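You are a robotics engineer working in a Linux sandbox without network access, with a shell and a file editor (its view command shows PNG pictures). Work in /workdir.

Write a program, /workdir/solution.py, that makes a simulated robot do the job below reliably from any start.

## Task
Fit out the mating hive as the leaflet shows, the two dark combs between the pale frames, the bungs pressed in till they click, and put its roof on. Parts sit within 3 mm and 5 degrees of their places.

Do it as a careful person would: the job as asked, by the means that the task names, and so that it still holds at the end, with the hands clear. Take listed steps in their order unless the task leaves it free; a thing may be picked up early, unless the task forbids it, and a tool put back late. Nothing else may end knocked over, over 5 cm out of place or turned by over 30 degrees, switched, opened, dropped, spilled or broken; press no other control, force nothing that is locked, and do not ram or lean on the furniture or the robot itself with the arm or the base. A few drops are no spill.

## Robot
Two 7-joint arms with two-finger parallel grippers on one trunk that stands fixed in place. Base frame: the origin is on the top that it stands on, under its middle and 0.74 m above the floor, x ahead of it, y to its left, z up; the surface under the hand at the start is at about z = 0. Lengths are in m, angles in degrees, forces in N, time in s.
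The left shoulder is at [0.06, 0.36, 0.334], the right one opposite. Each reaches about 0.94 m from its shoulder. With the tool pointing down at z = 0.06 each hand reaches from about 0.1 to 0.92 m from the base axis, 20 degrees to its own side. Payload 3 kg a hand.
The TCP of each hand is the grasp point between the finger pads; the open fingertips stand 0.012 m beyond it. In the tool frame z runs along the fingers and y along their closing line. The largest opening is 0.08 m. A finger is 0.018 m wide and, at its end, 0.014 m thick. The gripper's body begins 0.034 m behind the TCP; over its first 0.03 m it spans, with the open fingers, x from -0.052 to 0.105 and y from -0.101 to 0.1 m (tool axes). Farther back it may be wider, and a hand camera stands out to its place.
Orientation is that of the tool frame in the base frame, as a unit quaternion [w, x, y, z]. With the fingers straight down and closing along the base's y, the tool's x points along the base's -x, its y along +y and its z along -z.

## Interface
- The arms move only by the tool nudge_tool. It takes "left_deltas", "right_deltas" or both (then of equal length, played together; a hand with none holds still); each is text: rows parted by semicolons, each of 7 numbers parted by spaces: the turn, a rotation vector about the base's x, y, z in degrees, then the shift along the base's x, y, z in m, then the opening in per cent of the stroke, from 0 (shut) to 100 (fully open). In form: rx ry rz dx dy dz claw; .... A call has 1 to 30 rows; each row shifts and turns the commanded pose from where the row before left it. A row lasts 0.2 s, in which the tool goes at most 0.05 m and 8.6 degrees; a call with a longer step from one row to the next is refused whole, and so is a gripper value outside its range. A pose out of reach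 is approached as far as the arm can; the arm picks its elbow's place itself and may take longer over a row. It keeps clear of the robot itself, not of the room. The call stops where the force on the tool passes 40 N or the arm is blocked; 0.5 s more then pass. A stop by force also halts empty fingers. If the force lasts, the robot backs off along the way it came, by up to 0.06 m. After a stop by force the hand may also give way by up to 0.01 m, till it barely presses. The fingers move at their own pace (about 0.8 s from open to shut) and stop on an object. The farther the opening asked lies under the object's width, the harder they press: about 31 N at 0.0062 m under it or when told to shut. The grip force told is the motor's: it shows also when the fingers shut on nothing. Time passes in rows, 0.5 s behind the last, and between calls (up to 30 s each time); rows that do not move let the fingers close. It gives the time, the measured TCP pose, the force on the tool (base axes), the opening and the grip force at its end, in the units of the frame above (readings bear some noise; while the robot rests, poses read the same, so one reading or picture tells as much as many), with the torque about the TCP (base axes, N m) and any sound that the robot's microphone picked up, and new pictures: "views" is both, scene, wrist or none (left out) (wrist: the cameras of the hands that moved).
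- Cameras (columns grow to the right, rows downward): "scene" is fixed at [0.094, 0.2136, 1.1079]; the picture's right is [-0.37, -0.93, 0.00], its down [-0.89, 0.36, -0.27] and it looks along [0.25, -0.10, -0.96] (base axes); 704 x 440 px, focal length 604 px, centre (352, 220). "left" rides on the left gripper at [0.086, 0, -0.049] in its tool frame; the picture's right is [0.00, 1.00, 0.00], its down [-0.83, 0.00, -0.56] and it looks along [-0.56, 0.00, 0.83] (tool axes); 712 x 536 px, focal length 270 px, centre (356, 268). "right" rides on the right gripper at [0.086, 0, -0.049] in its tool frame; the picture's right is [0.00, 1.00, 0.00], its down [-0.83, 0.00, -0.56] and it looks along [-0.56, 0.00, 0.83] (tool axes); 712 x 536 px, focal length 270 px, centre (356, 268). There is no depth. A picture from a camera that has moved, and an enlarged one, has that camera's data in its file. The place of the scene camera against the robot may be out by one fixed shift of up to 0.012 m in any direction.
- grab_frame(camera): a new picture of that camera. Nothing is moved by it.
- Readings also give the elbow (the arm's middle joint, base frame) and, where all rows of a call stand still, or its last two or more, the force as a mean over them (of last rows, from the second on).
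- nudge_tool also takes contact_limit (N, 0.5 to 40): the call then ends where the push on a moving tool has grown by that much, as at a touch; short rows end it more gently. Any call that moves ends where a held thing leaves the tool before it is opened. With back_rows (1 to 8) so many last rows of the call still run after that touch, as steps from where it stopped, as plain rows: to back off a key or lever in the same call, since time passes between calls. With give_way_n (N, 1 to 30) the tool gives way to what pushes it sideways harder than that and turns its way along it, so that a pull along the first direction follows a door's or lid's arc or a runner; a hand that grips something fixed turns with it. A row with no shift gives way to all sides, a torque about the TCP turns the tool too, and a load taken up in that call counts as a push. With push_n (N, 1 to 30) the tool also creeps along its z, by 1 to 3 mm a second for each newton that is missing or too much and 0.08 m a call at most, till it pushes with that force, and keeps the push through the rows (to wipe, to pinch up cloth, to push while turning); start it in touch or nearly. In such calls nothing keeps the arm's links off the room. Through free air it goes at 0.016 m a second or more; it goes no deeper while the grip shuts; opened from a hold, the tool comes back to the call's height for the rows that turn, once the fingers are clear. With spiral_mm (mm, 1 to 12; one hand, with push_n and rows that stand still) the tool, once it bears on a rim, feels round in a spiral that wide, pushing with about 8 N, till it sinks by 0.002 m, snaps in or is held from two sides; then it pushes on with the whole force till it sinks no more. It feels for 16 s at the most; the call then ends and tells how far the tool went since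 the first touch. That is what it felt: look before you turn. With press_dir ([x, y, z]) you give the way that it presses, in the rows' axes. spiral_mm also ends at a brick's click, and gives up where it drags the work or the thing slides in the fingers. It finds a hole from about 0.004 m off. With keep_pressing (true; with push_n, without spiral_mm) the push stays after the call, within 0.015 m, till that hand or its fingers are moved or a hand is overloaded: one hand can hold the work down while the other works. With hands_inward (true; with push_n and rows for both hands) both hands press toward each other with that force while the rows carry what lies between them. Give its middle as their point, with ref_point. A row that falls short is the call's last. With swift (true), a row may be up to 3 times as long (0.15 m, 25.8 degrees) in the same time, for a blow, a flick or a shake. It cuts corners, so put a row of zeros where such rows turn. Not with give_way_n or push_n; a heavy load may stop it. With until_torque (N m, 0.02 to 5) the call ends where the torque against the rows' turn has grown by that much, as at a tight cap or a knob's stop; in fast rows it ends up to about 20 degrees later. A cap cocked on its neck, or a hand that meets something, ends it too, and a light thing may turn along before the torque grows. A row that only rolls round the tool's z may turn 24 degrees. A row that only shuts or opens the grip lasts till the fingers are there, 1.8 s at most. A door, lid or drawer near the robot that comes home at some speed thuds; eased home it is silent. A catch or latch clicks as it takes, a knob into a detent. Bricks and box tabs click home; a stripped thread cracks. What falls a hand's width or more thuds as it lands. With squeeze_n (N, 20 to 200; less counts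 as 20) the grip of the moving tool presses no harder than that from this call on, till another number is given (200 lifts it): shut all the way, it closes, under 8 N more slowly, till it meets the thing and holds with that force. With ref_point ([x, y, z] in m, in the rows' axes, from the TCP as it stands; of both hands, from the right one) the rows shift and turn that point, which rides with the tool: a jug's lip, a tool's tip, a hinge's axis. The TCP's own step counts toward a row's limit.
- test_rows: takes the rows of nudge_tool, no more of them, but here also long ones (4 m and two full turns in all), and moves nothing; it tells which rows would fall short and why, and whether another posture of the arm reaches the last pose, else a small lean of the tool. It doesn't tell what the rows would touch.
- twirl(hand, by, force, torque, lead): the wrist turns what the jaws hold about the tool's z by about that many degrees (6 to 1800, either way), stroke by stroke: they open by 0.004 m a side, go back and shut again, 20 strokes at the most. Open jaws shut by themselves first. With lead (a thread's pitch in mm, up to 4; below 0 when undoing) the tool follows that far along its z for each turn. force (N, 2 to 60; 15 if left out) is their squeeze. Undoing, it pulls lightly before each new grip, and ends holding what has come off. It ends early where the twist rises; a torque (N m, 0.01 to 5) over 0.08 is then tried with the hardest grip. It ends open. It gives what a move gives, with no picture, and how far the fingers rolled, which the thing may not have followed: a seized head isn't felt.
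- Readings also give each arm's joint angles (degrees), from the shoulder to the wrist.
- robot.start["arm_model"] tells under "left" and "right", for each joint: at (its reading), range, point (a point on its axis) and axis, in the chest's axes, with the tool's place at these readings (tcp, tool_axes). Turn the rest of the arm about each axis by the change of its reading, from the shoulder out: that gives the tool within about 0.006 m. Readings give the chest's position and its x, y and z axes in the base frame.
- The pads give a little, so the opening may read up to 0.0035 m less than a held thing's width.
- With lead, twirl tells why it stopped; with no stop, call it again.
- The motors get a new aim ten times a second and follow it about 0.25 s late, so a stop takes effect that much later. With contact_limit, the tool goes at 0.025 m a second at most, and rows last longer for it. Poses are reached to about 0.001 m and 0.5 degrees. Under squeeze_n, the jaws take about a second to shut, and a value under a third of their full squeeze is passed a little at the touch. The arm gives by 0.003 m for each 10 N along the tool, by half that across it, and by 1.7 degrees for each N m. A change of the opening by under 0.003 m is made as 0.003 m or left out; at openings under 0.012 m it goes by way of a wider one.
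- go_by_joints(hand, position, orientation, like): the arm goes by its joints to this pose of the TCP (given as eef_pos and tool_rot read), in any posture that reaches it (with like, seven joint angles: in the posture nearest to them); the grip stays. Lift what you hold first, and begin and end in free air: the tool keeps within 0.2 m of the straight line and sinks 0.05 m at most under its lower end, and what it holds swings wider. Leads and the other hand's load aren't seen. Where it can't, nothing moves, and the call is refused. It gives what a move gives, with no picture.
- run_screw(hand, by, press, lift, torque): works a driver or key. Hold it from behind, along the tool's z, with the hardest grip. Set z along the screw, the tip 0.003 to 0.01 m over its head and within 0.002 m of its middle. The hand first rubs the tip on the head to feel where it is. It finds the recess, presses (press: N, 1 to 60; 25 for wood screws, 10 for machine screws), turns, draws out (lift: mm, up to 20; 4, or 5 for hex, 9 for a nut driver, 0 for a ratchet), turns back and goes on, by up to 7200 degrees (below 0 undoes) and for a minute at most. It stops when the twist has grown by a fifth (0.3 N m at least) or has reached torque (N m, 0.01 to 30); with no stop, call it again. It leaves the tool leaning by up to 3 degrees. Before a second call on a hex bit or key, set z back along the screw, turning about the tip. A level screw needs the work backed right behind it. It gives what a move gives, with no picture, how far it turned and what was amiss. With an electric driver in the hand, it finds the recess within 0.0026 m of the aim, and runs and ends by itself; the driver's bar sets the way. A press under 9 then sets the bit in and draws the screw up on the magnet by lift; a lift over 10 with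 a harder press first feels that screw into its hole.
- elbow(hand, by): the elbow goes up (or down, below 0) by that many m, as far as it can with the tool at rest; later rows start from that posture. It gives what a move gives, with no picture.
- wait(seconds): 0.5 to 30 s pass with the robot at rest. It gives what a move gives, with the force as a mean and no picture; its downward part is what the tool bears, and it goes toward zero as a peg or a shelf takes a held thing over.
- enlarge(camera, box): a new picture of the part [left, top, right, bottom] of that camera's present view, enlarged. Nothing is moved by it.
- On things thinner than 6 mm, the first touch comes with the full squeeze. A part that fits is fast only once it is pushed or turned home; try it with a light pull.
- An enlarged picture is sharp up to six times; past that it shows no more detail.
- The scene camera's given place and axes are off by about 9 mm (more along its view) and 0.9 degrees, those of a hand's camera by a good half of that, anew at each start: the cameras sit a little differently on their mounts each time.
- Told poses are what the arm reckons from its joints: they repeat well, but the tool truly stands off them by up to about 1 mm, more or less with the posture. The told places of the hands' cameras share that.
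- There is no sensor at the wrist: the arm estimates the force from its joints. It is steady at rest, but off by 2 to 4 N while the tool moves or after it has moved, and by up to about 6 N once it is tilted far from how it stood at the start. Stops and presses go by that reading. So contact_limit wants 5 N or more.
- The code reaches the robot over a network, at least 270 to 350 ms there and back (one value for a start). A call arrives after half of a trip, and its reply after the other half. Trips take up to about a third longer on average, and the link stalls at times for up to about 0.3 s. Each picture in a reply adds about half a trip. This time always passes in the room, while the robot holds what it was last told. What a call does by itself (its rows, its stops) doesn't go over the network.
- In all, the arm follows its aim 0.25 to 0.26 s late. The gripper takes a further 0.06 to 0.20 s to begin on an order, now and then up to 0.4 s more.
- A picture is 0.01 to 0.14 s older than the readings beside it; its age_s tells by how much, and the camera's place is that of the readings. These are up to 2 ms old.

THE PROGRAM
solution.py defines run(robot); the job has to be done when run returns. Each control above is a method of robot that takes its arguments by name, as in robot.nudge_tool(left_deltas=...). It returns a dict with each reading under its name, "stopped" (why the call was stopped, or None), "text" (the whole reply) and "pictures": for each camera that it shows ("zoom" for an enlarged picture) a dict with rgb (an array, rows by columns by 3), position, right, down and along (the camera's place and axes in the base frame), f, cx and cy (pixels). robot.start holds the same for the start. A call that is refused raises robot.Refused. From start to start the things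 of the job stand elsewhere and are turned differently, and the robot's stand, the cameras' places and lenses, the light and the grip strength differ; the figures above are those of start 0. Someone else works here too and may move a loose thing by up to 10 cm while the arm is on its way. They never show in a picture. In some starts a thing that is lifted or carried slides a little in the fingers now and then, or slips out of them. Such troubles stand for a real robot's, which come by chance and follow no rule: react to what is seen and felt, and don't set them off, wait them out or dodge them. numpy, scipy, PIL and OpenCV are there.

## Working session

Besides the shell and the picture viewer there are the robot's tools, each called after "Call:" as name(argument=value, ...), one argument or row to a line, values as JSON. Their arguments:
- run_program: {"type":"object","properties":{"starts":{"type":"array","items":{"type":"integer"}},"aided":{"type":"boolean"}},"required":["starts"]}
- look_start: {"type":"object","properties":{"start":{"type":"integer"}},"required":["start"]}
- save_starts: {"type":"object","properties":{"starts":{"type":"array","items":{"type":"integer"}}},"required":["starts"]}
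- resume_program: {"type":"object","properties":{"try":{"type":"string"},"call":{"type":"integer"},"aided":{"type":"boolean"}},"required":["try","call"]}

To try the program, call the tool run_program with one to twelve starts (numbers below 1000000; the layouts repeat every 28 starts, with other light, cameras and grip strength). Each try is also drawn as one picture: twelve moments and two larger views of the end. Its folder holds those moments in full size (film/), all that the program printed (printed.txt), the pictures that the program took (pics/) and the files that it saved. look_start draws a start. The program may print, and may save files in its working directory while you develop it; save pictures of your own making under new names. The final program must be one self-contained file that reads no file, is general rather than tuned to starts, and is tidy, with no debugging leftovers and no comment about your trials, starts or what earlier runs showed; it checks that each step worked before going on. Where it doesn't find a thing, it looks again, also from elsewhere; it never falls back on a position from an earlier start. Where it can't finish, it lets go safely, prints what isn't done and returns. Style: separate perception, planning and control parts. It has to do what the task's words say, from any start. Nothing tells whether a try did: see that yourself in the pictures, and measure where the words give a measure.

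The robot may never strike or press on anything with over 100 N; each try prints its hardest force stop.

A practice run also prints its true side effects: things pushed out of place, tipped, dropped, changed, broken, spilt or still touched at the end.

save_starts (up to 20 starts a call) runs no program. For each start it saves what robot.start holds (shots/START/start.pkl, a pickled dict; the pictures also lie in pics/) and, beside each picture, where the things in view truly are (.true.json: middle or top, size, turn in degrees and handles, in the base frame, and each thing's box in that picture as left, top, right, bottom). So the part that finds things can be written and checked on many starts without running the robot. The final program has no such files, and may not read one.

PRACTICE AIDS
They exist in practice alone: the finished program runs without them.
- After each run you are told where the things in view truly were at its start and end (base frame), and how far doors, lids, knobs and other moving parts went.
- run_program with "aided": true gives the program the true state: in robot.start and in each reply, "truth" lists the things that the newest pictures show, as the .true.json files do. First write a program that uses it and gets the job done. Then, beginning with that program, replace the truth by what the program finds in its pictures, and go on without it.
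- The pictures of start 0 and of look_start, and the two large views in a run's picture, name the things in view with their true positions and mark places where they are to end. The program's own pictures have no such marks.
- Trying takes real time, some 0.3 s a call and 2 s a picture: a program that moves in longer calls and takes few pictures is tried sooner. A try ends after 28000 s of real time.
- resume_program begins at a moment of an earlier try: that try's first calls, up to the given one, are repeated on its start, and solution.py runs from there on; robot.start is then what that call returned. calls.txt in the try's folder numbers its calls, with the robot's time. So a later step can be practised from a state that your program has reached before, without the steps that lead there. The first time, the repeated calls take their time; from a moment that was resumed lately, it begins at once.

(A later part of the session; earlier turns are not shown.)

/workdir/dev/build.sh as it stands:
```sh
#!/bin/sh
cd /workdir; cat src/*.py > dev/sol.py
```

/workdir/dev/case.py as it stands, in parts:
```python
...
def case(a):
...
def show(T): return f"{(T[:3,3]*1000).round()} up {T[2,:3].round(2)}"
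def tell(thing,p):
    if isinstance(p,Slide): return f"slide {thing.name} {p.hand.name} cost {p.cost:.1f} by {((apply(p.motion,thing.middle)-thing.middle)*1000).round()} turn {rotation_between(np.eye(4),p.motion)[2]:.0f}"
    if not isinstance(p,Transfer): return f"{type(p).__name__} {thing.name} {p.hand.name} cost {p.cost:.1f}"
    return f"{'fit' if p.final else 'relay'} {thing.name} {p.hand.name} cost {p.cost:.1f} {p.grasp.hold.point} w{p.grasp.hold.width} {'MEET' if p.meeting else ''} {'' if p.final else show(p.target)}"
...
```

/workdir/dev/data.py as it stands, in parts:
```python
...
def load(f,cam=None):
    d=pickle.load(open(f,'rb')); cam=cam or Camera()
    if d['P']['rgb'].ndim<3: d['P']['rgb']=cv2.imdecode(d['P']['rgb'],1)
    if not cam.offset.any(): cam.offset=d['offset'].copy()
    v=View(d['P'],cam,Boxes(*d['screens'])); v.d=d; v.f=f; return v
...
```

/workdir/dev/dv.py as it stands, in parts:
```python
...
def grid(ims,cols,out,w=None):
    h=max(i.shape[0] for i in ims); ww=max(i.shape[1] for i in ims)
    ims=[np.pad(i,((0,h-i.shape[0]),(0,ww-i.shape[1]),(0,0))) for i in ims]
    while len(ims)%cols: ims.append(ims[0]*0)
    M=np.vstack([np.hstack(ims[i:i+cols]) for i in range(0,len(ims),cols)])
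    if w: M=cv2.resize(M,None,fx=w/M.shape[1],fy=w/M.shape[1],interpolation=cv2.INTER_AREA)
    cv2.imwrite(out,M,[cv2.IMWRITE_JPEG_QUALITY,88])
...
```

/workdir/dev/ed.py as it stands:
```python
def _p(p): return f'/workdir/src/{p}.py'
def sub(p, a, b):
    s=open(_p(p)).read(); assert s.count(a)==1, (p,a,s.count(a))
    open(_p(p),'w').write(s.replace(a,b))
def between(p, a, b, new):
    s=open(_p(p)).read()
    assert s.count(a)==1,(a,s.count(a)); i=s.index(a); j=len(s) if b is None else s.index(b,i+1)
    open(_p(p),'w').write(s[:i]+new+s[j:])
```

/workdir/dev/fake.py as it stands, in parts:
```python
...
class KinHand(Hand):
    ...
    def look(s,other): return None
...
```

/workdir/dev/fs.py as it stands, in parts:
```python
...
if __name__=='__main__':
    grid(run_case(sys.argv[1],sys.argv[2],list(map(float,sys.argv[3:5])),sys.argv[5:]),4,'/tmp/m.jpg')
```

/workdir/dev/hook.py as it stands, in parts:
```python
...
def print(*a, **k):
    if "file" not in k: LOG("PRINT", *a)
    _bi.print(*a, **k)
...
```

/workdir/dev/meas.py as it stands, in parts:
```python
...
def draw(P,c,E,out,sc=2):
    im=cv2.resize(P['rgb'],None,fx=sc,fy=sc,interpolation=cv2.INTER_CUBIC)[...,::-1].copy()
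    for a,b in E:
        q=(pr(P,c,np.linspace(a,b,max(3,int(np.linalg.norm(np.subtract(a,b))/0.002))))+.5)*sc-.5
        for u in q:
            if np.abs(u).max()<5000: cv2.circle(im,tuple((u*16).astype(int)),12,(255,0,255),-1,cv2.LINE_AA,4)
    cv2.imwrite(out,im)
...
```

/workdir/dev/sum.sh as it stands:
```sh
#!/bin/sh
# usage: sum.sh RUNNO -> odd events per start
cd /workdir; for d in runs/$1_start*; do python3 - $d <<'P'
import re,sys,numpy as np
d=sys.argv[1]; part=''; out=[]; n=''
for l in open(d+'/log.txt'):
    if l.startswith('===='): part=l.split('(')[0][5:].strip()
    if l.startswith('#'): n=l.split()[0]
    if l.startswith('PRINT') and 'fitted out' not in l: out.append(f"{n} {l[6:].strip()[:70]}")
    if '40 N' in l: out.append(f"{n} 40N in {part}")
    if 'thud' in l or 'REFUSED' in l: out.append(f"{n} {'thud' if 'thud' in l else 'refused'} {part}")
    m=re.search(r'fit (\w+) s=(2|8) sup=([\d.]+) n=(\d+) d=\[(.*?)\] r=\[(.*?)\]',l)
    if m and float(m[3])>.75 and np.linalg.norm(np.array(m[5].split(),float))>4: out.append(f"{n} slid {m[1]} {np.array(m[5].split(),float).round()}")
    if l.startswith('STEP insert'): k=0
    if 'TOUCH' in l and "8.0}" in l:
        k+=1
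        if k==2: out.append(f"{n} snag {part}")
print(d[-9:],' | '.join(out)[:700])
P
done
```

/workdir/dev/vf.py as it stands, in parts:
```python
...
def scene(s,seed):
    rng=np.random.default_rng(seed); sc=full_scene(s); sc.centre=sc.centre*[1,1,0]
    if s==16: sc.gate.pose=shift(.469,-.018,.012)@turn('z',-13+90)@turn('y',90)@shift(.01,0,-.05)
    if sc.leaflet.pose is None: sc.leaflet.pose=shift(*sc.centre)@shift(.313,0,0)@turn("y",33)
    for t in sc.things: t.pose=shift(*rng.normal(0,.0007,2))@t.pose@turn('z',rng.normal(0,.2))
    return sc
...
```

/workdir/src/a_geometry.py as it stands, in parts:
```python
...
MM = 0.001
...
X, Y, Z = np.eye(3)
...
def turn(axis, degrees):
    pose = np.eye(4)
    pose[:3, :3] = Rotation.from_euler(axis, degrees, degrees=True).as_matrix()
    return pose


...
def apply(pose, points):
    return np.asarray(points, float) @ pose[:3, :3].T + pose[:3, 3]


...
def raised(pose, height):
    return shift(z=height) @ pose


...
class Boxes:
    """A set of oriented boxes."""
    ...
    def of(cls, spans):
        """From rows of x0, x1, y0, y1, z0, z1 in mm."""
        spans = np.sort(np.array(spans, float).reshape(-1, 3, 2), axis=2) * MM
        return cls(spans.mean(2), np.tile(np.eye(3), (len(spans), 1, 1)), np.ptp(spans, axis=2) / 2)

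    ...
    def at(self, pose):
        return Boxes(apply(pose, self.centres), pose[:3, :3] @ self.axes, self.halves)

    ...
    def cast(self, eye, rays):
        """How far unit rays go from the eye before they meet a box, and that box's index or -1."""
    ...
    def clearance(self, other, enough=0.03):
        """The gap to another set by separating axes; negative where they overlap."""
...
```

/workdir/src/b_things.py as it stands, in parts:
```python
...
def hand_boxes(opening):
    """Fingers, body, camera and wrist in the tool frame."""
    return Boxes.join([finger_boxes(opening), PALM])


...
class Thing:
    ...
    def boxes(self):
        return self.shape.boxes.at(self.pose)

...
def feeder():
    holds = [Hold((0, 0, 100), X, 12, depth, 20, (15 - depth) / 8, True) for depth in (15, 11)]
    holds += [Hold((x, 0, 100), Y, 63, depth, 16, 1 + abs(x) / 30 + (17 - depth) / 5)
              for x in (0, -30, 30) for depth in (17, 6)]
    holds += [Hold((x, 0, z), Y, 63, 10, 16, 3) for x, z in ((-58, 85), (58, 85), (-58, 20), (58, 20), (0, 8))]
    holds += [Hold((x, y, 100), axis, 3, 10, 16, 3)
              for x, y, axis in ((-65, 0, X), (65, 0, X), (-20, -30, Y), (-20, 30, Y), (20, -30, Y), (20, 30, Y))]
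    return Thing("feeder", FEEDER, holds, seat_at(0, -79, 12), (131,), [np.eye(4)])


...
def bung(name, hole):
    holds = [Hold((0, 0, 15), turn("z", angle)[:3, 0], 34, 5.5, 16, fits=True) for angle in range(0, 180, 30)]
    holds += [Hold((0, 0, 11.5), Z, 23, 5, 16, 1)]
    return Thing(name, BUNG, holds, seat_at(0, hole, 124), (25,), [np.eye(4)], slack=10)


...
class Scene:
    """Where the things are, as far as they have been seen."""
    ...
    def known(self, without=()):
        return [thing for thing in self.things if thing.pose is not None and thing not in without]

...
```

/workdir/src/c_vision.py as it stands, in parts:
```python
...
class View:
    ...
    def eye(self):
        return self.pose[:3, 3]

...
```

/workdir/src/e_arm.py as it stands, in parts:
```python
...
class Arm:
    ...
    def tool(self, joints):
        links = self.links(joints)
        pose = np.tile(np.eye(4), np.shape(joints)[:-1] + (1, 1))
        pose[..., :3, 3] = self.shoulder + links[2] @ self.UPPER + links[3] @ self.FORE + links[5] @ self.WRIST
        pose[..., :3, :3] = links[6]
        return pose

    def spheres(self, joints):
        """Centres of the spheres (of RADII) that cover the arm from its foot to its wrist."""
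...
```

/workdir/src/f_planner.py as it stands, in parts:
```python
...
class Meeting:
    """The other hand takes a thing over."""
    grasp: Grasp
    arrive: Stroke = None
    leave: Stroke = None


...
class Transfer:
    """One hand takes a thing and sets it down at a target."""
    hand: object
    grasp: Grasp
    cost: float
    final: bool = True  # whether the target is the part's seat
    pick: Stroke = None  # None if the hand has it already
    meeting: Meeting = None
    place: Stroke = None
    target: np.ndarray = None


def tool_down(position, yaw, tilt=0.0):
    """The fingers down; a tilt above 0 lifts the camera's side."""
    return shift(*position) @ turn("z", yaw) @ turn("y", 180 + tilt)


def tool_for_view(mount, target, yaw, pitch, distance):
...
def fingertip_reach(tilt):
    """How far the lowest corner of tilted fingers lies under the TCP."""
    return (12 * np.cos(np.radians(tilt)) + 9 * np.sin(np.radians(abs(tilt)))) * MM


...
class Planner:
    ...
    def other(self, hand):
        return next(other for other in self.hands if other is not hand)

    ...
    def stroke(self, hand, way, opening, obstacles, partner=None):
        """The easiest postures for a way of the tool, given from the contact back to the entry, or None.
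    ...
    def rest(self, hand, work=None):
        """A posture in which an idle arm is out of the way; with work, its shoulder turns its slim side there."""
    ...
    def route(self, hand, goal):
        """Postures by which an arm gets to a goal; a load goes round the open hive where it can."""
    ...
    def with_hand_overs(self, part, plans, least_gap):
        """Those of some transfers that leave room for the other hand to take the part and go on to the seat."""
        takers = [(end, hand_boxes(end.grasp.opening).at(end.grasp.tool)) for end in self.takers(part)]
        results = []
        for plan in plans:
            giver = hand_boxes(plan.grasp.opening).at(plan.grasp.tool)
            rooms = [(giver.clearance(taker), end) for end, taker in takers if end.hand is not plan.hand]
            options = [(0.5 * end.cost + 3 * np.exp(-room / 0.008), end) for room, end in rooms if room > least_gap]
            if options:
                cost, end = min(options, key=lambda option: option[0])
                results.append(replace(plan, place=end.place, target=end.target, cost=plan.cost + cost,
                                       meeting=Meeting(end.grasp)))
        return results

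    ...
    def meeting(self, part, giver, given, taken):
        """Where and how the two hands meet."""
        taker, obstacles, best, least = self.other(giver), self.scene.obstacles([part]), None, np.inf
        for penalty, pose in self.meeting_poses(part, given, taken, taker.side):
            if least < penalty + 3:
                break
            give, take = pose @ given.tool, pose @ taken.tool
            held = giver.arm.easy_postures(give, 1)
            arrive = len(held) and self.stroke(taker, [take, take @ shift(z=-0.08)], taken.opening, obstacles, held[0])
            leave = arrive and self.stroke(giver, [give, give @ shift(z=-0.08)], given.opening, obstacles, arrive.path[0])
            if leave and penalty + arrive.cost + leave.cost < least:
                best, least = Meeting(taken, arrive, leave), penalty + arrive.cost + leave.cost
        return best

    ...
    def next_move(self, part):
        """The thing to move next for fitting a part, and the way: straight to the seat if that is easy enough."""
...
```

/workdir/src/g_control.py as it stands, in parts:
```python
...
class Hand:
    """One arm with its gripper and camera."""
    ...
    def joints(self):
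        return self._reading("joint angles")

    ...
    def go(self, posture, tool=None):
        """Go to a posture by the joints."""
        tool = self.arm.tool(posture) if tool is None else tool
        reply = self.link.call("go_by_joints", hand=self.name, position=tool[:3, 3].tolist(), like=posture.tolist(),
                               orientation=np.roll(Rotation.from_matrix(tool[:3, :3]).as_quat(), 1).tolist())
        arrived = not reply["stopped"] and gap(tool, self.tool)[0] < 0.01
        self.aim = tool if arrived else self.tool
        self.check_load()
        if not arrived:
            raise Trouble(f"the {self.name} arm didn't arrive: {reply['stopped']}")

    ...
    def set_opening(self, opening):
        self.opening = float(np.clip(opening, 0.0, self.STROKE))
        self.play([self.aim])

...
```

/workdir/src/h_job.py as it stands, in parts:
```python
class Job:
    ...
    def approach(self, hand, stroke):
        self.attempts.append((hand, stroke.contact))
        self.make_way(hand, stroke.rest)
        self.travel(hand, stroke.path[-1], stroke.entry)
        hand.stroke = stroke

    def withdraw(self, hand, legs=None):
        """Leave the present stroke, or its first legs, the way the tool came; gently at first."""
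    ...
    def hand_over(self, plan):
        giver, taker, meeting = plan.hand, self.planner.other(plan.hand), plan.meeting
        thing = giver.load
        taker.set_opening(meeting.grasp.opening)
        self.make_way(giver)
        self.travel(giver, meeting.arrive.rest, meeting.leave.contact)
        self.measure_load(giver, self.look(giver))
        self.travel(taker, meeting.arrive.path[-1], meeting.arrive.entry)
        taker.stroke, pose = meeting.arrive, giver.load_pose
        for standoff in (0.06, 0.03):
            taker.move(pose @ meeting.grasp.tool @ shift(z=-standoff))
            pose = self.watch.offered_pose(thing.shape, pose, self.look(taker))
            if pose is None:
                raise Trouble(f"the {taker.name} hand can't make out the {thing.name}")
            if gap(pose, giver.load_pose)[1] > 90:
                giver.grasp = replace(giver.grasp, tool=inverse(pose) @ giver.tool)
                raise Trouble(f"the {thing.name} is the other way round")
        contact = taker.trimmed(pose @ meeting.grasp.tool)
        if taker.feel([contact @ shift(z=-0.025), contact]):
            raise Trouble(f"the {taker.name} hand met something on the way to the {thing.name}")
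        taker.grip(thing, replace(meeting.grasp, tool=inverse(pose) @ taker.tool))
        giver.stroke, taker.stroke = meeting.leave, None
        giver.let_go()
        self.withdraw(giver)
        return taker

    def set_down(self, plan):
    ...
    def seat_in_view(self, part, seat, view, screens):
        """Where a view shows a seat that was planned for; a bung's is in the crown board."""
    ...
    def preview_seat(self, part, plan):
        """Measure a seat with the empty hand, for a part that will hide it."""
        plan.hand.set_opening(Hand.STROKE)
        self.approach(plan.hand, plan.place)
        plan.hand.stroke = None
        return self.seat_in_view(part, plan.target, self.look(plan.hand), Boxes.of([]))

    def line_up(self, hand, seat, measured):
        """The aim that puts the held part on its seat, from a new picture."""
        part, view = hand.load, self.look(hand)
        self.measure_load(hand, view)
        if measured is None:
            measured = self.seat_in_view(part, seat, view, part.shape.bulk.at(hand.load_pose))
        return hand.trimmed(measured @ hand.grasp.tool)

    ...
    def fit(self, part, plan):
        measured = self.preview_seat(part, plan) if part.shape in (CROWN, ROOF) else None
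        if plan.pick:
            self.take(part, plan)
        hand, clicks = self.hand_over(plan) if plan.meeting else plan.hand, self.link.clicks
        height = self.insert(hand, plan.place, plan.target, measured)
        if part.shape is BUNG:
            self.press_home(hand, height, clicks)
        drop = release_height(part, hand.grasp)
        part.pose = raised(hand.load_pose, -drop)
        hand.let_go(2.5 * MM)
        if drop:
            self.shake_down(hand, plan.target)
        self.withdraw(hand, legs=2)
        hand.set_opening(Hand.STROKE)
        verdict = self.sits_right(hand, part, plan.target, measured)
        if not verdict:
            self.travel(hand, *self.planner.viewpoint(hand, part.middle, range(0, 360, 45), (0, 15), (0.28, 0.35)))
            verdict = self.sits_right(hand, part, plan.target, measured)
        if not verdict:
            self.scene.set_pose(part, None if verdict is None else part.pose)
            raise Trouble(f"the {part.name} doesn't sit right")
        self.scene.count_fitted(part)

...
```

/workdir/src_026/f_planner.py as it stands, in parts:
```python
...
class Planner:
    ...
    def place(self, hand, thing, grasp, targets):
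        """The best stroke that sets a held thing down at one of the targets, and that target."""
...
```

```bash
cd /workdir; for f in runs/02[89]*/log.txt runs/03*/log.txt; do n=$(grep -c REFUSED $f); [ $n -gt 0 ] && echo $f $(grep REFUSED $f | cut -d' ' -f1); done; grep -E "^ *(674|71|123|251)[ :.]" runs/031_start1026/calls.txt | tail -1 | cut -c1-400;  grep -E "^ *(71|123|251)[ :.]" runs/031_start1014/calls.txt | cut -c1-400; sed -n 5,8p runs/031_start1014/calls.txt | cut -c1-300; cat dev/fake.py
```

```text
runs/028_start174/log.txt #104
runs/028_start176/log.txt #133
runs/028_start177/log.txt #166
runs/028_start180/log.txt #64
runs/028_start183/log.txt #66 #79
runs/028_start190/log.txt #81 #136
runs/031_start1014/log.txt #71 #123 #251 #252 #253
runs/031_start1023/log.txt #338 #354 #428
runs/031_start1026/log.txt #674 #676 #678 #680 #682 #684 #686 #688 #690 #692 #694 #696
runs/031_start1029/log.txt #631 #674 #698 #716 #734
runs/031_start1032/log.txt #469
674 1498.1 s nudge_tool
71 181.8 s go_by_joints
123 293.8 s go_by_joints
251 660.5 s grab_frame
5 9.7 s go_by_joints
6 12.1 s go_by_joints
7 12.5 s grab_frame
8 14.4 s go_by_joints
# kinematic dry run of the whole job on the truth: finds route / planning troubles
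from plan import *
import sol, io, contextlib
class FakeLink:
    def __init__(s): s.reply=dict(START); s.clicks=0
class KinHand(Hand):
    def __init__(s,link,name,rng):
        s.q=np.array(START[name+'_joint angles']); s.w=.08; s.rng=rng; s.link=link; s.name=name
        s.arm=Arm(START['arm_model'][name],np.array(START['chest position'])); s.moves=0
        s.side=np.sign(s.arm.shoulder[1]); s.camera=Camera(); s.mount=inverse(toolpose(START,name))@camera_pose(START['pictures'][name])
        s.aim,s.opening=s.tool,.08; s.load=s.grasp=s.origin=s.stroke=None
    tool=property(lambda s:s.arm.tool(s.q)); joints=property(lambda s:s.q); width=property(lambda s:s.w); holds_on=property(lambda s:True)
    def go(s,posture,tool=None):
        s.q=posture if tool is None else s.arm.follow(posture[None],[tool]*3)[0,-1]; s.aim=s.tool; s.moves+=1
    def play(s,poses,**o):
        s.q=s.arm.follow(s.q[None],poses)[0,-1]; s.aim=poses[-1]; s.w=s.opening
        if (s.q<s.arm.limits[:,0]-1).any() or (s.q>s.arm.limits[:,1]+1).any(): print('LIMIT',s.name,s.q.round())
        if o.get('contact_limit')==5.0: s.q=s.arm.follow(s.q[None],[raised(s.aim,.006)])[0,-1]; s.aim=s.tool; return 'touch'
        if o.get('contact_limit')==24.0: s.link.clicks+=1
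        if o.get('contact_limit')==6.0 and s.load:
            low=s.load.shape.boxes.at(s.load_pose).corners()[:,2].min()
            if low<-.002: s.q=s.arm.follow(s.q[None],[raised(s.aim,.003)])[0,-1]; s.aim=s.tool; return 'touch'
    def grip(s,thing,grasp): Hand.grip(s,thing,grasp); s.w=grasp.hold.width*MM
    def look(s,other): return None
class FakeWatch:
    def follow(s,*a): return True
    def notice_changes(s,*a): return []
    def steady_pose(s,thing,*a): return thing.pose
    def free_pose(s,shape,guesses,*a): return guesses[0]
    def find(s,*a): return False
def make_job(sc,seed=0):
    rng=np.random.default_rng(seed); j=Job.__new__(Job); j.link=FakeLink(); j.scene=sc; j.attempts=[]
    j.hands=[KinHand(j.link,h,rng) for h in HANDS]; j.planner=Planner(sc,j.hands); j.watch=FakeWatch(); j.survey=lambda:None
    for h in j.hands: h.go(j.planner.rest(h))
    return j
def one(a):
    s,seed=a; rng=np.random.default_rng(seed); sc=full_scene(s); sc.centre=sc.centre*[1,1,0]
    if s==16: sc.gate.pose=shift(.469,-.018,.012)@turn('z',-13+90)@turn('y',90)@shift(.01,0,-.05)
    if sc.leaflet.pose is None: sc.leaflet.pose=shift(*sc.centre)@shift(.313,0,0)@turn("y",33)
    for t in sc.things: t.pose=shift(*rng.normal(0,.0007,2))@t.pose@turn('z',rng.normal(0,.2))
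    j=make_job(sc,seed); out=io.StringIO(); t0=time.time(); j.sits_right=lambda *a:True
    with contextlib.redirect_stdout(out): j.run()
    return f"{s} {time.time()-t0:.0f}s go={sum(h.moves for h in j.hands)} "+out.getvalue().replace('The hive is fitted out.','OK').replace('\n',' | ')[:600]
if __name__=='__main__':
    from multiprocessing import Pool
    seed=int(sys.argv[1])
    for r in Pool(2).imap(one,[(s,seed) for s in list(map(int,sys.argv[2:])) or range(28)]): print(r,flush=True)
```

```bash
cd /workdir; for c in 028_start174:104 028_start176:133 028_start177:166 028_start180:64 028_start183:66 028_start190:81 031_start1014:251 031_start1023:338 031_start1029:631; do r=${c%:*}; n=${c#*:}; echo "== $c"; grep -E "^#($((n-1))|$((n+1))|$((n+2))) " runs/$r/log.txt | cut -c1-75; done; cd dev; sh build.sh; cat > /tmp/a.py <<'EOF'
from case import *
j,part=case('031/1026:674')
thing,p=j.planner.next_move(part)
print(tell(thing,p)); h=p.hand
print(h.name,h.joints.round(), p.place.path[-1].round(), p.place.rest.round(), show(p.place.entry))
for v in j.planner.route(h,p.place.path[-1]): print(v.round(), show(h.arm.tool(v)), h.arm.spheres(v)[8:10].round(2))
EOF
./py /tmp/a.py
```

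```text
== 028_start174:104
#103 t=232.4 nudge l n=1  p=[ 219.8 -200.1  183. ] F=[0.8 0.6 0.1] M=[ 0.06
#105 t=236.9 go_by l n=1  p=[379.3 359.8 414.1] F=[ 0.1  0.6 -0.1] M=[ 0.03
#106 t=240.7 go_by r n=1  p=[ 380.  -650.5  414.2] F=[ 0.5  1.2 -1.4] M=[-0
== 028_start176:133
#132 t=270.9 nudge r n=1  p=[245.6 316.  269.7] F=[-1.6  0.7  0.2] M=[-0.14
#134 t=274.5 go_by r n=1  p=[472.8 -38.9 395.1] F=[-0.9  1.1 -2.1] M=[-0.25
#135 t=277.7 go_by r n=1  p=[ 379.6 -360.   414.2] F=[-0.2  1.8 -0.7] M=[-0
== 028_start177:166
#165 t=363.1 nudge l n=1  p=[ 275.3 -329.2  268.8] F=[ 0.7 -1.5 -1.5] M=[ 0
#167 t=365.5 go_by l n=1  p=[ 275.1 -178.5  389. ] F=[ 0.4 -2.4 -0.9] M=[ 0
#168 t=368.0 go_by l n=1  p=[380.  360.6 413.9] F=[ 1.4 -2.9 -0.5] M=[ 0.29
== 028_start180:64
#63 t=146.6 nudge l n=1  p=[ 222.  -249.9  183.3] F=[-1.7  0.   0.6] M=[-0.
#65 t=150.5 go_by l n=1  p=[379.4 360.7 414.6] F=[ 0.7  0.7 -0.4] M=[-0.03 
#66 t=153.4 go_by r n=1  p=[ 379.9 -694.8  413.9] F=[ 0.1 -1.7  1.9] M=[0.0
== 028_start183:66
#65 t=159.5 grab_frame left
#67 t=165.4 go_by l n=1  p=[ 253.8 -224.1  336.4] F=[-0.2 -1.3 -0.3] M=[ 0.
#68 t=165.4 grab_frame left
== 028_start190:81
#80 t=172.6 nudge l n=1  p=[ 171.1 -249.4  182.3] F=[ 1.2  0.3 -0.5] M=[-0.
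#82 t=175.4 go_by l n=1  p=[434.2  48.  347.8] F=[-1.   0.5  0. ] M=[-0.3  
#83 t=177.7 go_by l n=1  p=[379.6 359.7 413.6] F=[1.2 0.3 0.4] M=[-0.19  0.
== 031_start1014:251
#250 t=649.4 go_by l n=1  p=[ 467.1 -387.8  321.4] F=[ 0.6 -1.  -0.1] M=[0.
#252 REFUSED go_by_joints was refused: it found no way there; nothing moved
#253 REFUSED go_by_joints was refused: it found no way there; nothing moved
== 031_start1023:338
#337 t=916.6 nudge l n=1  p=[380.  359.9 413.6] F=[ 0.8  0.1 -0.3] M=[-0.06
#339 t=925.0 nudge l n=1  p=[380.1 359.9 413.6] F=[ 0.7  0.  -0.3] M=[-0.06
#340 t=928.8 go_by r n=1  p=[453.7 -61.4 288.8] F=[-5.4 -3.3  0.4] M=[ 0.03
== 031_start1029:631
#630 t=1460.6 nudge r n=6  p=[139.  169.  270.1] F=[ 0.8 -1.3 -1.1] M=[ 0. 
#632 t=1462.6 go_by r n=1  p=[126.4  79.1 277.7] F=[-0.4  0.6 -0.1] M=[-0.1
#633 t=1462.6 grab_frame right
fit roof left cost 2.9 (87, 0, 10) w6 MEET 
left [-32. -34.   1. 139.   1.  75.  -1.] [ 62.   1.  -2. 127.   0.  52. -31.] [-33. -34.   2. 139.   1.  75.  -1.] [328. 100. 270.] up [-0. -0. -1.]
[ 62.   1.  -2. 127.   0.  52. -31.] [ 328. -100.  270.] up [-0.  0. -1.] [[0.15 0.31 0.65]
 [0.06 0.25 0.65]]
```

```bash
cd /workdir; cat > /tmp/e3.py <<'EOF'
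from ed import *
between('h_job','''        plan.hand.set_opening(Hand.STROKE)
''','''    def line_up''','''        plan.fitter.set_opening(Hand.STROKE)
        self.approach(plan.fitter, plan.place)
        plan.fitter.stroke = None
        return self.seat_in_view(part, plan.target, self.look(plan.fitter), Boxes.of([]))

''')
sub('f_planner','''    """The other hand takes a thing over."""
    grasp: Grasp''','''    """The other hand takes a thing over."""
    hand: object
    grasp: Grasp''')
sub('f_planner','meeting=Meeting(end.grasp)','meeting=Meeting(end.hand, end.grasp)')
sub('f_planner','Meeting(taken, arrive, leave)','Meeting(taker, taken, arrive, leave)')
sub('f_planner','''    target: np.ndarray = None

''','''    target: np.ndarray = None

    @property
    def fitter(self):
        """The hand that sets the thing down."""
        return self.meeting.hand if self.meeting else self.hand

''')
sub('h_job','giver, taker, meeting = plan.hand, self.planner.other(plan.hand), plan.meeting','giver, taker, meeting = plan.hand, plan.fitter, plan.meeting')
sub('h_job','''        self.withdraw(giver)
        return taker
''','''        self.withdraw(giver)
''')
sub('h_job','''        hand, clicks = self.hand_over(plan) if plan.meeting else plan.hand, self.link.clicks
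''','''        if plan.meeting:
            self.hand_over(plan)
        hand, clicks = plan.fitter, self.link.clicks
''')
sub('g_control','''        """Go to a posture by the joints."""
        tool =''','''        """Go to a posture by the joints; in two halves if the robot finds no way for the whole."""
        try:
            self._go(posture, tool)
        except OutOfReach:
            self._go((self.joints + posture) / 2)
            self._go(posture, tool)

    def _go(self, posture, tool=None):
        tool =''')
EOF
dev/py /tmp/e3.py; cd dev; sh build.sh; sed -i 's/    def find(s,\*a): return False/    def offered_pose(s,shape,guess,view): return guess\n&/' fake.py; cd ..; for r in runs/031_start*; do grep -A3 "^LIES" $r/log.txt | awk -v r=${r#*start} '/^LIES/{l=$0} /no way to take/{if(l!=""){print r, l}; l=""}' ; done | awk '{k=$1" "$3" "$4; if($4 ~ /^#/) k=$1" "$3; if(k!=p) print; p=k}' | cut -c1-120
```

```text
1008 LIES excluder #107 mid [ 373. -253.   29.] up [-0.2   0.96 -0.19]
1008 LIES feeder #124 mid [481.  51.  32.] up [-0. -1. -0.]
1008 LIES first bung #554 mid [327.  22. 130.] up [ 0. -0.  1.]
1008 LIES second bung #640 mid [412. 346.  17.] up [-0.75  0.49  0.44]
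1011 LIES excluder #106 mid [ 544. -137.    4.] up [-0.    1.    0.01]
1011 LIES first pale frame #340 mid [321. -59.  95.] up [0.   0.01 1.  ]
1011 LIES second pale frame #398 mid [322. -58.  97.] up [-0. -0.  1.]
1011 LIES first bung #653 mid [ 261. -264.  124.] up [ 0.83 -0.55  0.06]
1014 LIES second bung #826 mid [318. 210.  16.] up [-1.    0.01 -0.  ]
1017 LIES gate #137 mid [ 562. -255.   22.] up [0.75 0.66 0.01]
1017 LIES feeder #221 mid [ 523. -149.   32.] up [-0. -1.  0.]
1017 LIES second bung #603 mid [241. -79.  12.] up [ 0.04 -0.02 -1.  ]
1020 LIES second comb #261 mid [ 327. -106.   95.] up [ 0.   -0.01  1.  ]
1020 LIES first pale frame #300 mid [ 327. -106.   96.] up [-0.02 -0.77  0.64]
1020 LIES second bung #488 mid [349.  67.  22.] up [-0.88  0.48  0.04]
1026 LIES excluder #147 mid [505. 247.  22.] up [ 0.   -0.94  0.33]
1029 LIES gate #76 mid [ 200. -366.    8.] up [-0.99  0.14 -0.02]
1029 LIES excluder #111 mid [538.  84.   3.] up [ 0. -1. -0.]
1029 LIES first bung #490 mid [440. 186.  17.] up [0.08 0.93 0.37]
1029 LIES second bung #549 mid [236. 349.  17.] up [-0.74  0.33  0.58]
1032 LIES excluder #256 mid [ 381. -400.   11.] up [-0.  1.  0.]
```

```bash
cd /workdir; cat > dev/draw.py <<'EOF'
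# draw.py case... -> /tmp/m.jpg : boxes near the part, oblique + top view
from case import *
def render(sc,part,extra=(),az=-60,el=35,size=330,span=0.42):
    c=part.middle if part.pose is not None else np.array([.4,0,0]); im=np.full((size,size,3),235,np.uint8)
    R=(turn('x',-(90-el))@turn('z',-az-90))[:3,:3]; polys=[]
    sets=[(t.boxes,(60,60,230) if t is part else tuple(int(v) for v in np.random.default_rng(len(t.name)).integers(110,220,3))) for t in sc.known()]+[(Scene.FEET,(90,90,90))]+[(b,(60,190,60)) for b in extra]
    for B,col in sets:
        for cen,ax,h in zip(B.centres,B.axes,B.halves):
            if np.linalg.norm(cen-c)>0.5: continue
            for k in range(3):
                i,j=(k+1)%3,(k+2)%3
                for s in(-1,1):
                    n=R@(s*ax[:,k])
                    if n[2]<=0: continue
                    ni,nj=max(1,int(h[i]/.008)),max(1,int(h[j]/.008))
                    us,vs=np.linspace(-1,1,ni+1),np.linspace(-1,1,nj+1)
                    for a in range(ni):
                        for b in range(nj):
                            P=np.array([cen+s*h[k]*ax[:,k]+u*h[i]*ax[:,i]+v*h[j]*ax[:,j] for u,v in((us[a],vs[b]),(us[a+1],vs[b]),(us[a+1],vs[b+1]),(us[a],vs[b+1]))])
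                            Q=(P-c)@R.T; polys.append((Q[:,2].mean(),Q,tuple(int(x*(.55+.3*n[2]+.15*n[0])) for x in col)))
    for _,Q,col in sorted(polys,key=lambda p:p[0]):
        cv2.fillConvexPoly(im,np.int32(np.c_[Q[:,0],-Q[:,1]]/span*size+size/2),col)
    return im
if __name__=='__main__':
    ims=[]
    for a in sys.argv[1:]:
        j,part=case(a); im=render(j.scene,part,az=-160,el=55); cv2.putText(im,a[4:],(3,16),0,.55,(0,0,0),2); ims.append(im)
    grid(ims,4,'/tmp/m.jpg',None)
EOF
C="031/1008:107 031/1008:124 031/1011:106 031/1011:340 031/1017:137 031/1017:221 031/1020:261 031/1026:147 031/1029:76 031/1029:111 031/1032:256 031/1023:252"; ls runs/031_start1023/state_02*; dev/py case.py $C 031/1011:71; dev/py draw.py $C
```

```text
runs/031_start1023/state_0207.pkl
runs/031_start1023/state_0224.pkl
runs/031_start1023/state_0233.pkl
runs/031_start1023/state_0252.pkl
runs/031_start1023/state_0265.pkl
runs/031_start1023/state_0274.pkl
runs/031_start1023/state_0284.pkl
runs/031_start1023/state_0298.pkl
031/1008:107 excluder: NOWAY 15s
031/1008:124 feeder: NOWAY 2s
031/1011:106 excluder: NOWAY 7s
031/1011:340 first pale frame: NOWAY 0s
031/1017:137 gate: NOWAY 1s
031/1017:221 feeder: NOWAY 2s
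031/1020:261 second comb: NOWAY 0s
031/1026:147 excluder: NOWAY 6s
031/1029:76 gate: NOWAY 1s
031/1029:111 excluder: NOWAY 6s
031/1032:256 excluder: NOWAY 11s
031/1023:252 gate: fit gate right cost 8.9 (0, 0, 35) w60 MEET  2s
031/1011:71 gate: fit gate right cost 1.5 (0, 0, 35) w60 MEET  1s
```

View /tmp/m.jpg

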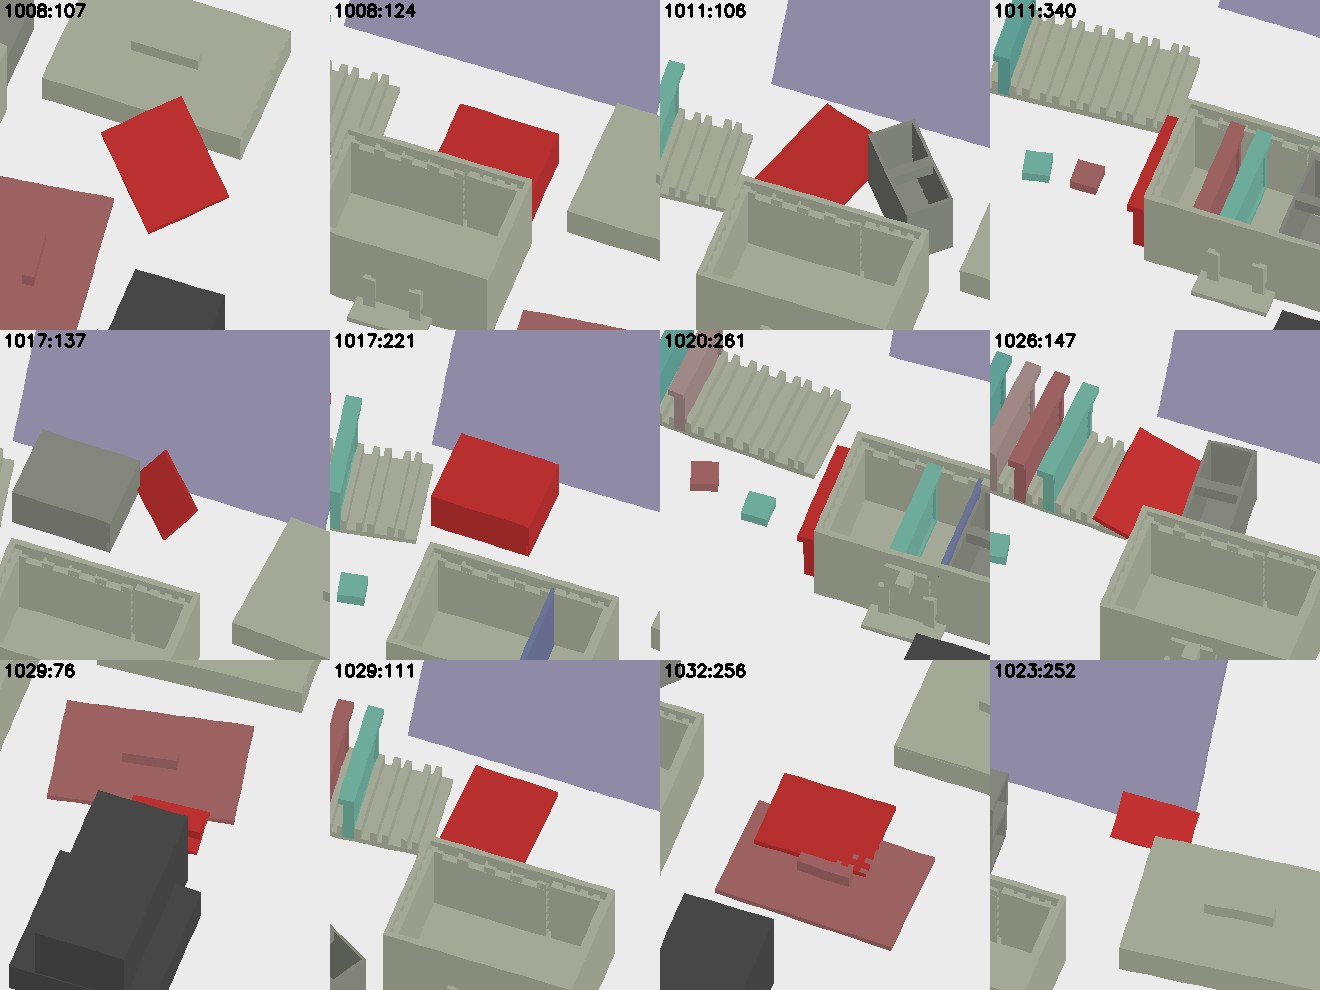

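```bash
cd /workdir; sh dev/sum.sh 028 | sed 's/#[0-9]* refused [a-z]* | //g; s/#[0-9]* [a-z ]*: go_by_joints was refused[^|]*| //g' | cut -c1-520; for r in runs/02[0-8]_start*; do grep -H -m1 "slipped out" $r/log.txt 2>/dev/null | cut -c6-100; done
```

```text
_start174 #47 gate: the gate slipped out of the right hand | #96 snag gate | #144 slid FEEDER [-1.  3. -4.] | #314 snag first bung
_start176 #91 slid EXCLUDER [ 4. -0.  0.] | #99 snag excluder | #129 feeder: the right hand can't reach its aim | #251 slid FOUNDATION [-3.  0. -6.]
_start177 #103 gate: the gate doesn't sit right | #103 gate: there is no way to take the gate to its seat | #166 refused first comb | #180 slid COMB [ 0.  1. -4.] | #184 slid COMB [-1. -0. -6.] | #208 slid COMB [ 1. -0. -5.] | #240 slid FOUNDATION [-1.  0. -4.] | #240 slid FOUNDATION [-0.  0. -4.] | #292 thud crown board | #293 crown board: the crown board slipped out of the right hand | #352 first bung: the first bung doesn't click | #358 first bung: the first bung is not where it was | #377 first bung: the first 
_start180 #294 snag second bung
_start182 #113 thud feeder | #114 feeder: the feeder slipped out of the left hand | #130 feeder: the left hand missed the feeder | #137 feeder: the first bung is not where it was | #160 feeder: the feeder is not where it was | #176 feeder: the feeder is not where it was | #186 feeder: there is no way to take the feeder to its seat | #202 feeder: the left hand missed the feeder | #209 feeder: the first bung is not where it was | #226 feeder: there is no way to take the feeder to its seat | #234 feeder: there is no w
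_start183 #53 gate: the gate slipped out of the left hand | #62 gate: there is no way to take the gate to its seat | #75 gate: there is no way to take the gate to its seat | #88 gate: there is no way to take the gate to its seat | #88 Stopped: the gate could not be fitted. | #89 Not done: gate, excluder, feeder, first comb, second comb, first pale 
_start184 #118 snag excluder | #323 snag first bung | #353 snag second bung | #364 second bung: the second bung doesn't click | #368 thud second bung | #370 second bung: the second bung is not where it was | #382 second bung: the second bung is not where it was | #393 second bung: the second bung is not where it was | #404 second bung: the second bung is not where it was | #415 second bung: the second bung is not where it was | #427 second bung: the second bung is not where it was | #442 second bung: the second bun
_start190 #136 refused first comb
_start191 #89 thud excluder | #90 excluder: the excluder slipped out of the left hand | #99 excluder: there is no way to take the excluder to its seat | #107 excluder: there is no way to take the excluder to its seat | #115 excluder: there is no way to take the excluder to its seat | #115 Stopped: the excluder could not be fitted. | #116 Not done: excluder, feeder, first comb, second comb, first pale frame,
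_start195 #79 gate: the gate doesn't sit right | #79 gate: there is no way to take the gate to its seat | #88 gate: there is no way to take the gate to its seat | #119 gate: the gate is not where it was | #129 gate: there is no way to take the gate to its seat | #129 Stopped: the gate could not be fitted. | #130 Not done: gate, excluder, feeder, first comb, second comb, first pale 
020_start57/log.txt:PRINT roof: the roof slipped out of the right hand
021_start111/log.txt:PRINT gate: the gate slipped out of the left hand
021_start88/log.txt:PRINT crown board: the crown board slipped out of the right hand
021_start92/log.txt:PRINT feeder: the feeder slipped out of the right hand
021_start98/log.txt:PRINT feeder: the feeder slipped out of the right hand
026_start121/log.txt:PRINT gate: the gate slipped out of the left hand
026_start124/log.txt:PRINT first comb: the first comb slipped out of the left hand
026_start126/log.txt:PRINT gate: the gate slipped out of the left hand
026_start134/log.txt:PRINT excluder: the excluder slipped out of the left hand
026_start135/log.txt:PRINT gate: the gate slipped out of the right hand
028_start174/log.txt:PRINT gate: the gate slipped out of the right hand
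028_start177/log.txt:PRINT crown board: the crown board slipped out of the right hand
028_start182/log.txt:PRINT feeder: the feeder slipped out of the left hand
028_start183/log.txt:PRINT gate: the gate slipped out of the left hand
028_start191/log.txt:PRINT excluder: the excluder slipped out of the left hand
```

```bash
cd /workdir; ls runs/028_start183/*.pkl | grep state | head; grep -E "free GATE|best GATE" runs/028_start183/log.txt | tail -4 | cut -c1-150; cat > /tmp/e4.py <<'EOF'
from ed import *
sub('b_things','(131,), [np.eye(4)])','(131,), [np.eye(4)], [(0, 0, 52), (0, 0, 90)])')
sub('b_things','(25,), [np.eye(4)], slack=10)','(25,), [np.eye(4)], [(0, 0, 15)], slack=10)')
EOF
dev/py /tmp/e4.py; cd dev; sh build.sh; cat > /tmp/a.py <<'EOF'
from case import *
for a in sys.argv[1:]:
    j,part=case(a); P=j.planner; t0=time.time()
    print('==',a,part.name,(part.middle*1000).round(),'clear',round(part.boxes.clearance(j.scene.obstacles([part],table=False))*1000,1))
    obstacles=j.scene.obstacles([part])
    for tilt in (0,25,45,-20):
        n=[0,0]; ok=0
        for pad in part.pads:
            above=apply(part.pose,np.array(pad)*MM)+Z; top=above-part.boxes.cast(above,-Z[None])[0]*Z
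            for yaw in range(0,360,30):
                way=[raised(tool_down(top,yaw,tilt),fingertip_reach(tilt)+r) for r in (0,.045,.12)]
                if hand_boxes(0).at(raised(way[0],6*MM)).clearance(part.boxes)>0:
                    ok+=1
                    for k,h in enumerate(j.hands): n[k]+=bool(P.stroke(h,way,0.,obstacles))
        print('  tilt',tilt,'own ok',ok,'strokes',n)
    try: r=tell(*P.next_move(part))
    except Trouble: r='NOWAY'
    print('  ',r,round(time.time()-t0))
EOF
./py /tmp/a.py 031/1017:137 031/1029:76 031/1011:340 031/1020:261 031/1008:124 031/1017:221 031/1023:252
```

```text
runs/028_start183/state00.pkl
  best GATE sup=0.96 col=0.81 n=308 [  79.5 -247.9    2.1] [  0.03 -75.99 179.51] 0.8s
  free GATE sup=0.98 col=0.05 n=392 [  79.1 -247.1    3.2] [11.58 80.69 10.33] mid [ 128.41 -248.28   11.09] 2.4s
  best GATE sup=0.93 col=0.80 n=321 [  79.2 -247.3    2.1] [  0.06 -75.99 178.61] 0.9s
  free GATE sup=0.97 col=0.05 n=388 [  78.8 -247.1    3.2] [ 9.35 82.53  7.83] mid [ 128.39 -248.52    9.59] 2.7s
== 031/1017:137 gate [ 562. -255.   22.] clear -14.7
  tilt 0 own ok 0 strokes [0, 0]
  tilt 25 own ok 3 strokes [0, 0]
  tilt 45 own ok 12 strokes [0, 0]
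  tilt -20 own ok 0 strokes [0, 0]
   NOWAY 1
== 031/1029:76 gate [ 200. -366.    8.] clear 1.1
  tilt 0 own ok 26 strokes [0, 0]
  tilt 25 own ok 24 strokes [0, 0]
  tilt 45 own ok 23 strokes [0, 0]
  tilt -20 own ok 24 strokes [1, 0]
   NOWAY 1
== 031/1011:340 first pale frame [321. -59.  95.] clear 3.9
  tilt 0 own ok 48 strokes [8, 8]
  tilt 25 own ok 48 strokes [4, 4]
  tilt 45 own ok 48 strokes [0, 0]
  tilt -20 own ok 48 strokes [4, 4]
   NOWAY 1
== 031/1020:261 second comb [ 327. -106.   95.] clear 6.1
  tilt 0 own ok 48 strokes [8, 8]
  tilt 25 own ok 48 strokes [4, 4]
  tilt 45 own ok 48 strokes [4, 4]
  tilt -20 own ok 48 strokes [4, 4]
   NOWAY 1
== 031/1008:124 feeder [481.  51.  32.] clear 21.5
  tilt 0 own ok 24 strokes [1, 1]
  tilt 25 own ok 24 strokes [4, 4]
  tilt 45 own ok 24 strokes [4, 4]
  tilt -20 own ok 24 strokes [3, 3]
   NOWAY 3
== 031/1017:221 feeder [ 523. -149.   32.] clear 11.4
  tilt 0 own ok 24 strokes [15, 15]
  tilt 25 own ok 24 strokes [19, 19]
  tilt 45 own ok 24 strokes [13, 16]
  tilt -20 own ok 24 strokes [14, 14]
   NOWAY 4
== 031/1023:252 gate [ 572. -419.   29.] clear -1.9
  tilt 0 own ok 0 strokes [0, 0]
  tilt 25 own ok 18 strokes [0, 10]
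  tilt 45 own ok 17 strokes [0, 1]
  tilt -20 own ok 18 strokes [0, 4]
   fit gate right cost 8.9 (0, 0, 35) w60 MEET  2
```

```bash
cd /workdir; for f in runs/028*/log.txt runs/031*/log.txt; do grep -A1 "'contact_limit': 5.0" $f | grep -A1 TOUCH | grep -v "^--" | cut -c1-150 | sed 's/{.*} //; s/M=.*//' | paste - - | awk -v f=${f:5:14} '{print f, $0}'; done | sed 's/  */ /g' | cut -c1-200 | head -24; python3 - <<'E'
import json,glob
f=sorted(glob.glob('/workdir/shots/*/pics/*scene*.true.json'))[0]
d=json.load(open(f)); d=d if isinstance(d,list) else d[list(d)[0]]
for t in d[:4]: print(t)
E
```

```text
028_start174/l #30 t=81.5 nudge r n=16 p=[ 594.9 -250.4 31.9] F=[-0.1 0.1 0.4] 	#31 t=87.2 nudge r n=24 p=[ 542.5 -303.9 31.7] F=[ 0. -0.1 3.8] 
028_start176/l #30 t=82.1 nudge r n=16 p=[506.5 -8.3 32.6] F=[ 0.5 -0.8 -0.1] 	#31 t=85.5 nudge r n=13 p=[531.7 6.9 32.4] F=[-2.6 -1.8 5.2] 
028_start177/l #52 t=131.6 nudge r n=16 p=[ 552.6 -287.2 32.5] F=[ 1.2 -0.1 0.4] 	#53 t=137.2 nudge r n=24 p=[ 500.3 -340.6 32.4] F=[4.3 5.5 6.5] 
028_start182/l #30 t=80.3 nudge r n=16 p=[173. 189.3 27.4] F=[0.8 0.9 1. ] 	#31 t=87.2 nudge r n=30 p=[264.8 214.8 26.8] F=[-3.6 0.5 4.3] 
028_start184/l #50 t=129.3 nudge l n=16 p=[464.8 -38.7 16.5] F=[ 0.4 -1.6 0.9] 	#51 t=134.9 nudge l n=24 p=[528.9 -76.6 16.2] F=[-1.8 1.8 8.1] 
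028_start184/l #270 t=532.3 nudge l n=16 p=[ 269. -228.2 38.4] F=[ 0.6 -1.4 1.6] 	#271 t=535.7 nudge l n=13 p=[ 290.6 -248.9 38.2] F=[-2.5 0.4 7.7] 
028_start190/l #31 t=85.0 nudge r n=16 p=[601. 57.7 31.9] F=[ 0.8 -0.1 1.2] 	#32 t=89.4 nudge r n=18 p=[558.5 82.4 31.8] F=[ 2.6 -2. 4. ] 
028_start191/l #30 t=82.2 nudge r n=16 p=[ 483.4 -179.3 32.3] F=[ 1. -0.1 2. ] 	#31 t=86.7 nudge r n=18 p=[ 532.1 -178.2 32.2] F=[-0.9 1.2 4.9] 
028_start195/l #30 t=82.8 nudge r n=16 p=[ 482.6 -213.8 28.4] F=[-0.4 -0.6 1.1] 	#31 t=89.7 nudge r n=30 p=[ 483. -114.8 28.4] F=[ 1.8 -3.6 5.3] 
031_start1014/ #30 t=84.0 nudge r n=16 p=[ 594.3 -250.8 31.5] F=[-0.6 1.8 -0.7] 	#31 t=89.7 nudge r n=24 p=[ 542.2 -303. 31.7] F=[1.7 1.5 3.4] 
031_start1017/ #94 t=293.9 nudge r n=16 p=[ 552.5 -306.2 37.2] F=[1.2 0.4 1.5] 	#95 t=299.6 nudge r n=24 p=[ 501.2 -358.3 36.1] F=[4.4 2.8 5.2] 
031_start1026/ #32 t=88.3 nudge r n=16 p=[284. 294.1 31.7] F=[0. 0. 2.3] 	#33 t=92.7 nudge r n=18 p=[284. 343.5 31.9] F=[ 1.4 -1.8 5.5] 
031_start1026/ #73 t=203.8 nudge r n=16 p=[285.4 327.4 32.3] F=[ 2.1 -1.3 1.6] 	#74 t=207.3 nudge r n=13 p=[306.3 348.9 31.4] F=[ 0.1 -1.4 5.9] 
031_start1026/ #264 t=687.3 nudge r n=16 p=[313.2 331.7 26.8] F=[ 2.5 -0.3 1.8] 	#265 t=692.9 nudge r n=24 p=[384.9 313.1 26.8] F=[-1.7 -1.1 6.7] 
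031_start1029/ #31 t=88.1 nudge l n=16 p=[470. -76.5 31.6] F=[-0.1 -1. 0.8] 	#32 t=93.7 nudge l n=24 p=[534.5 -39. 31.6] F=[-1.8 -2.2 3.6] 
031_start1032/ #146 t=568.7 nudge r n=16 p=[ 613.3 -290.5 19. ] F=[-2.1 -0.3 1.4] 	#147 t=574.4 nudge r n=24 p=[ 549.1 -253.4 18.8] F=[0.2 0.5 4.6] 
031_start1032/ #184 t=662.0 nudge r n=16 p=[355.5 249.9 16.5] F=[ 0.2 -0.2 -0.4] 	#185 t=668.8 nudge r n=30 p=[330.9 343.9 16.2] F=[ 1. -3.1 2.4] 
031_start1032/ #712 t=2265.3 nudge r n=16 p=[ 354.1 -511.7 22.9] F=[-0.4 0.8 -1. ] 	#713 t=2271.0 nudge r n=24 p=[ 418. -549.7 22.9] F=[-5.1 2. 9.4] 
031_start1032/ #789 t=2421.3 nudge r n=16 p=[ 336.1 -460.7 41. ] F=[-0.1 0.2 -2.3] 	#790 t=2426.3 nudge r n=30 p=[ 349.8 -516.9 41. ] F=[ 1.2 -0.9 -0.7] Traceback (most recent call last):
  File "<stdin>", line 4, in <module>
TypeError: 'float' object is not subscriptable
```

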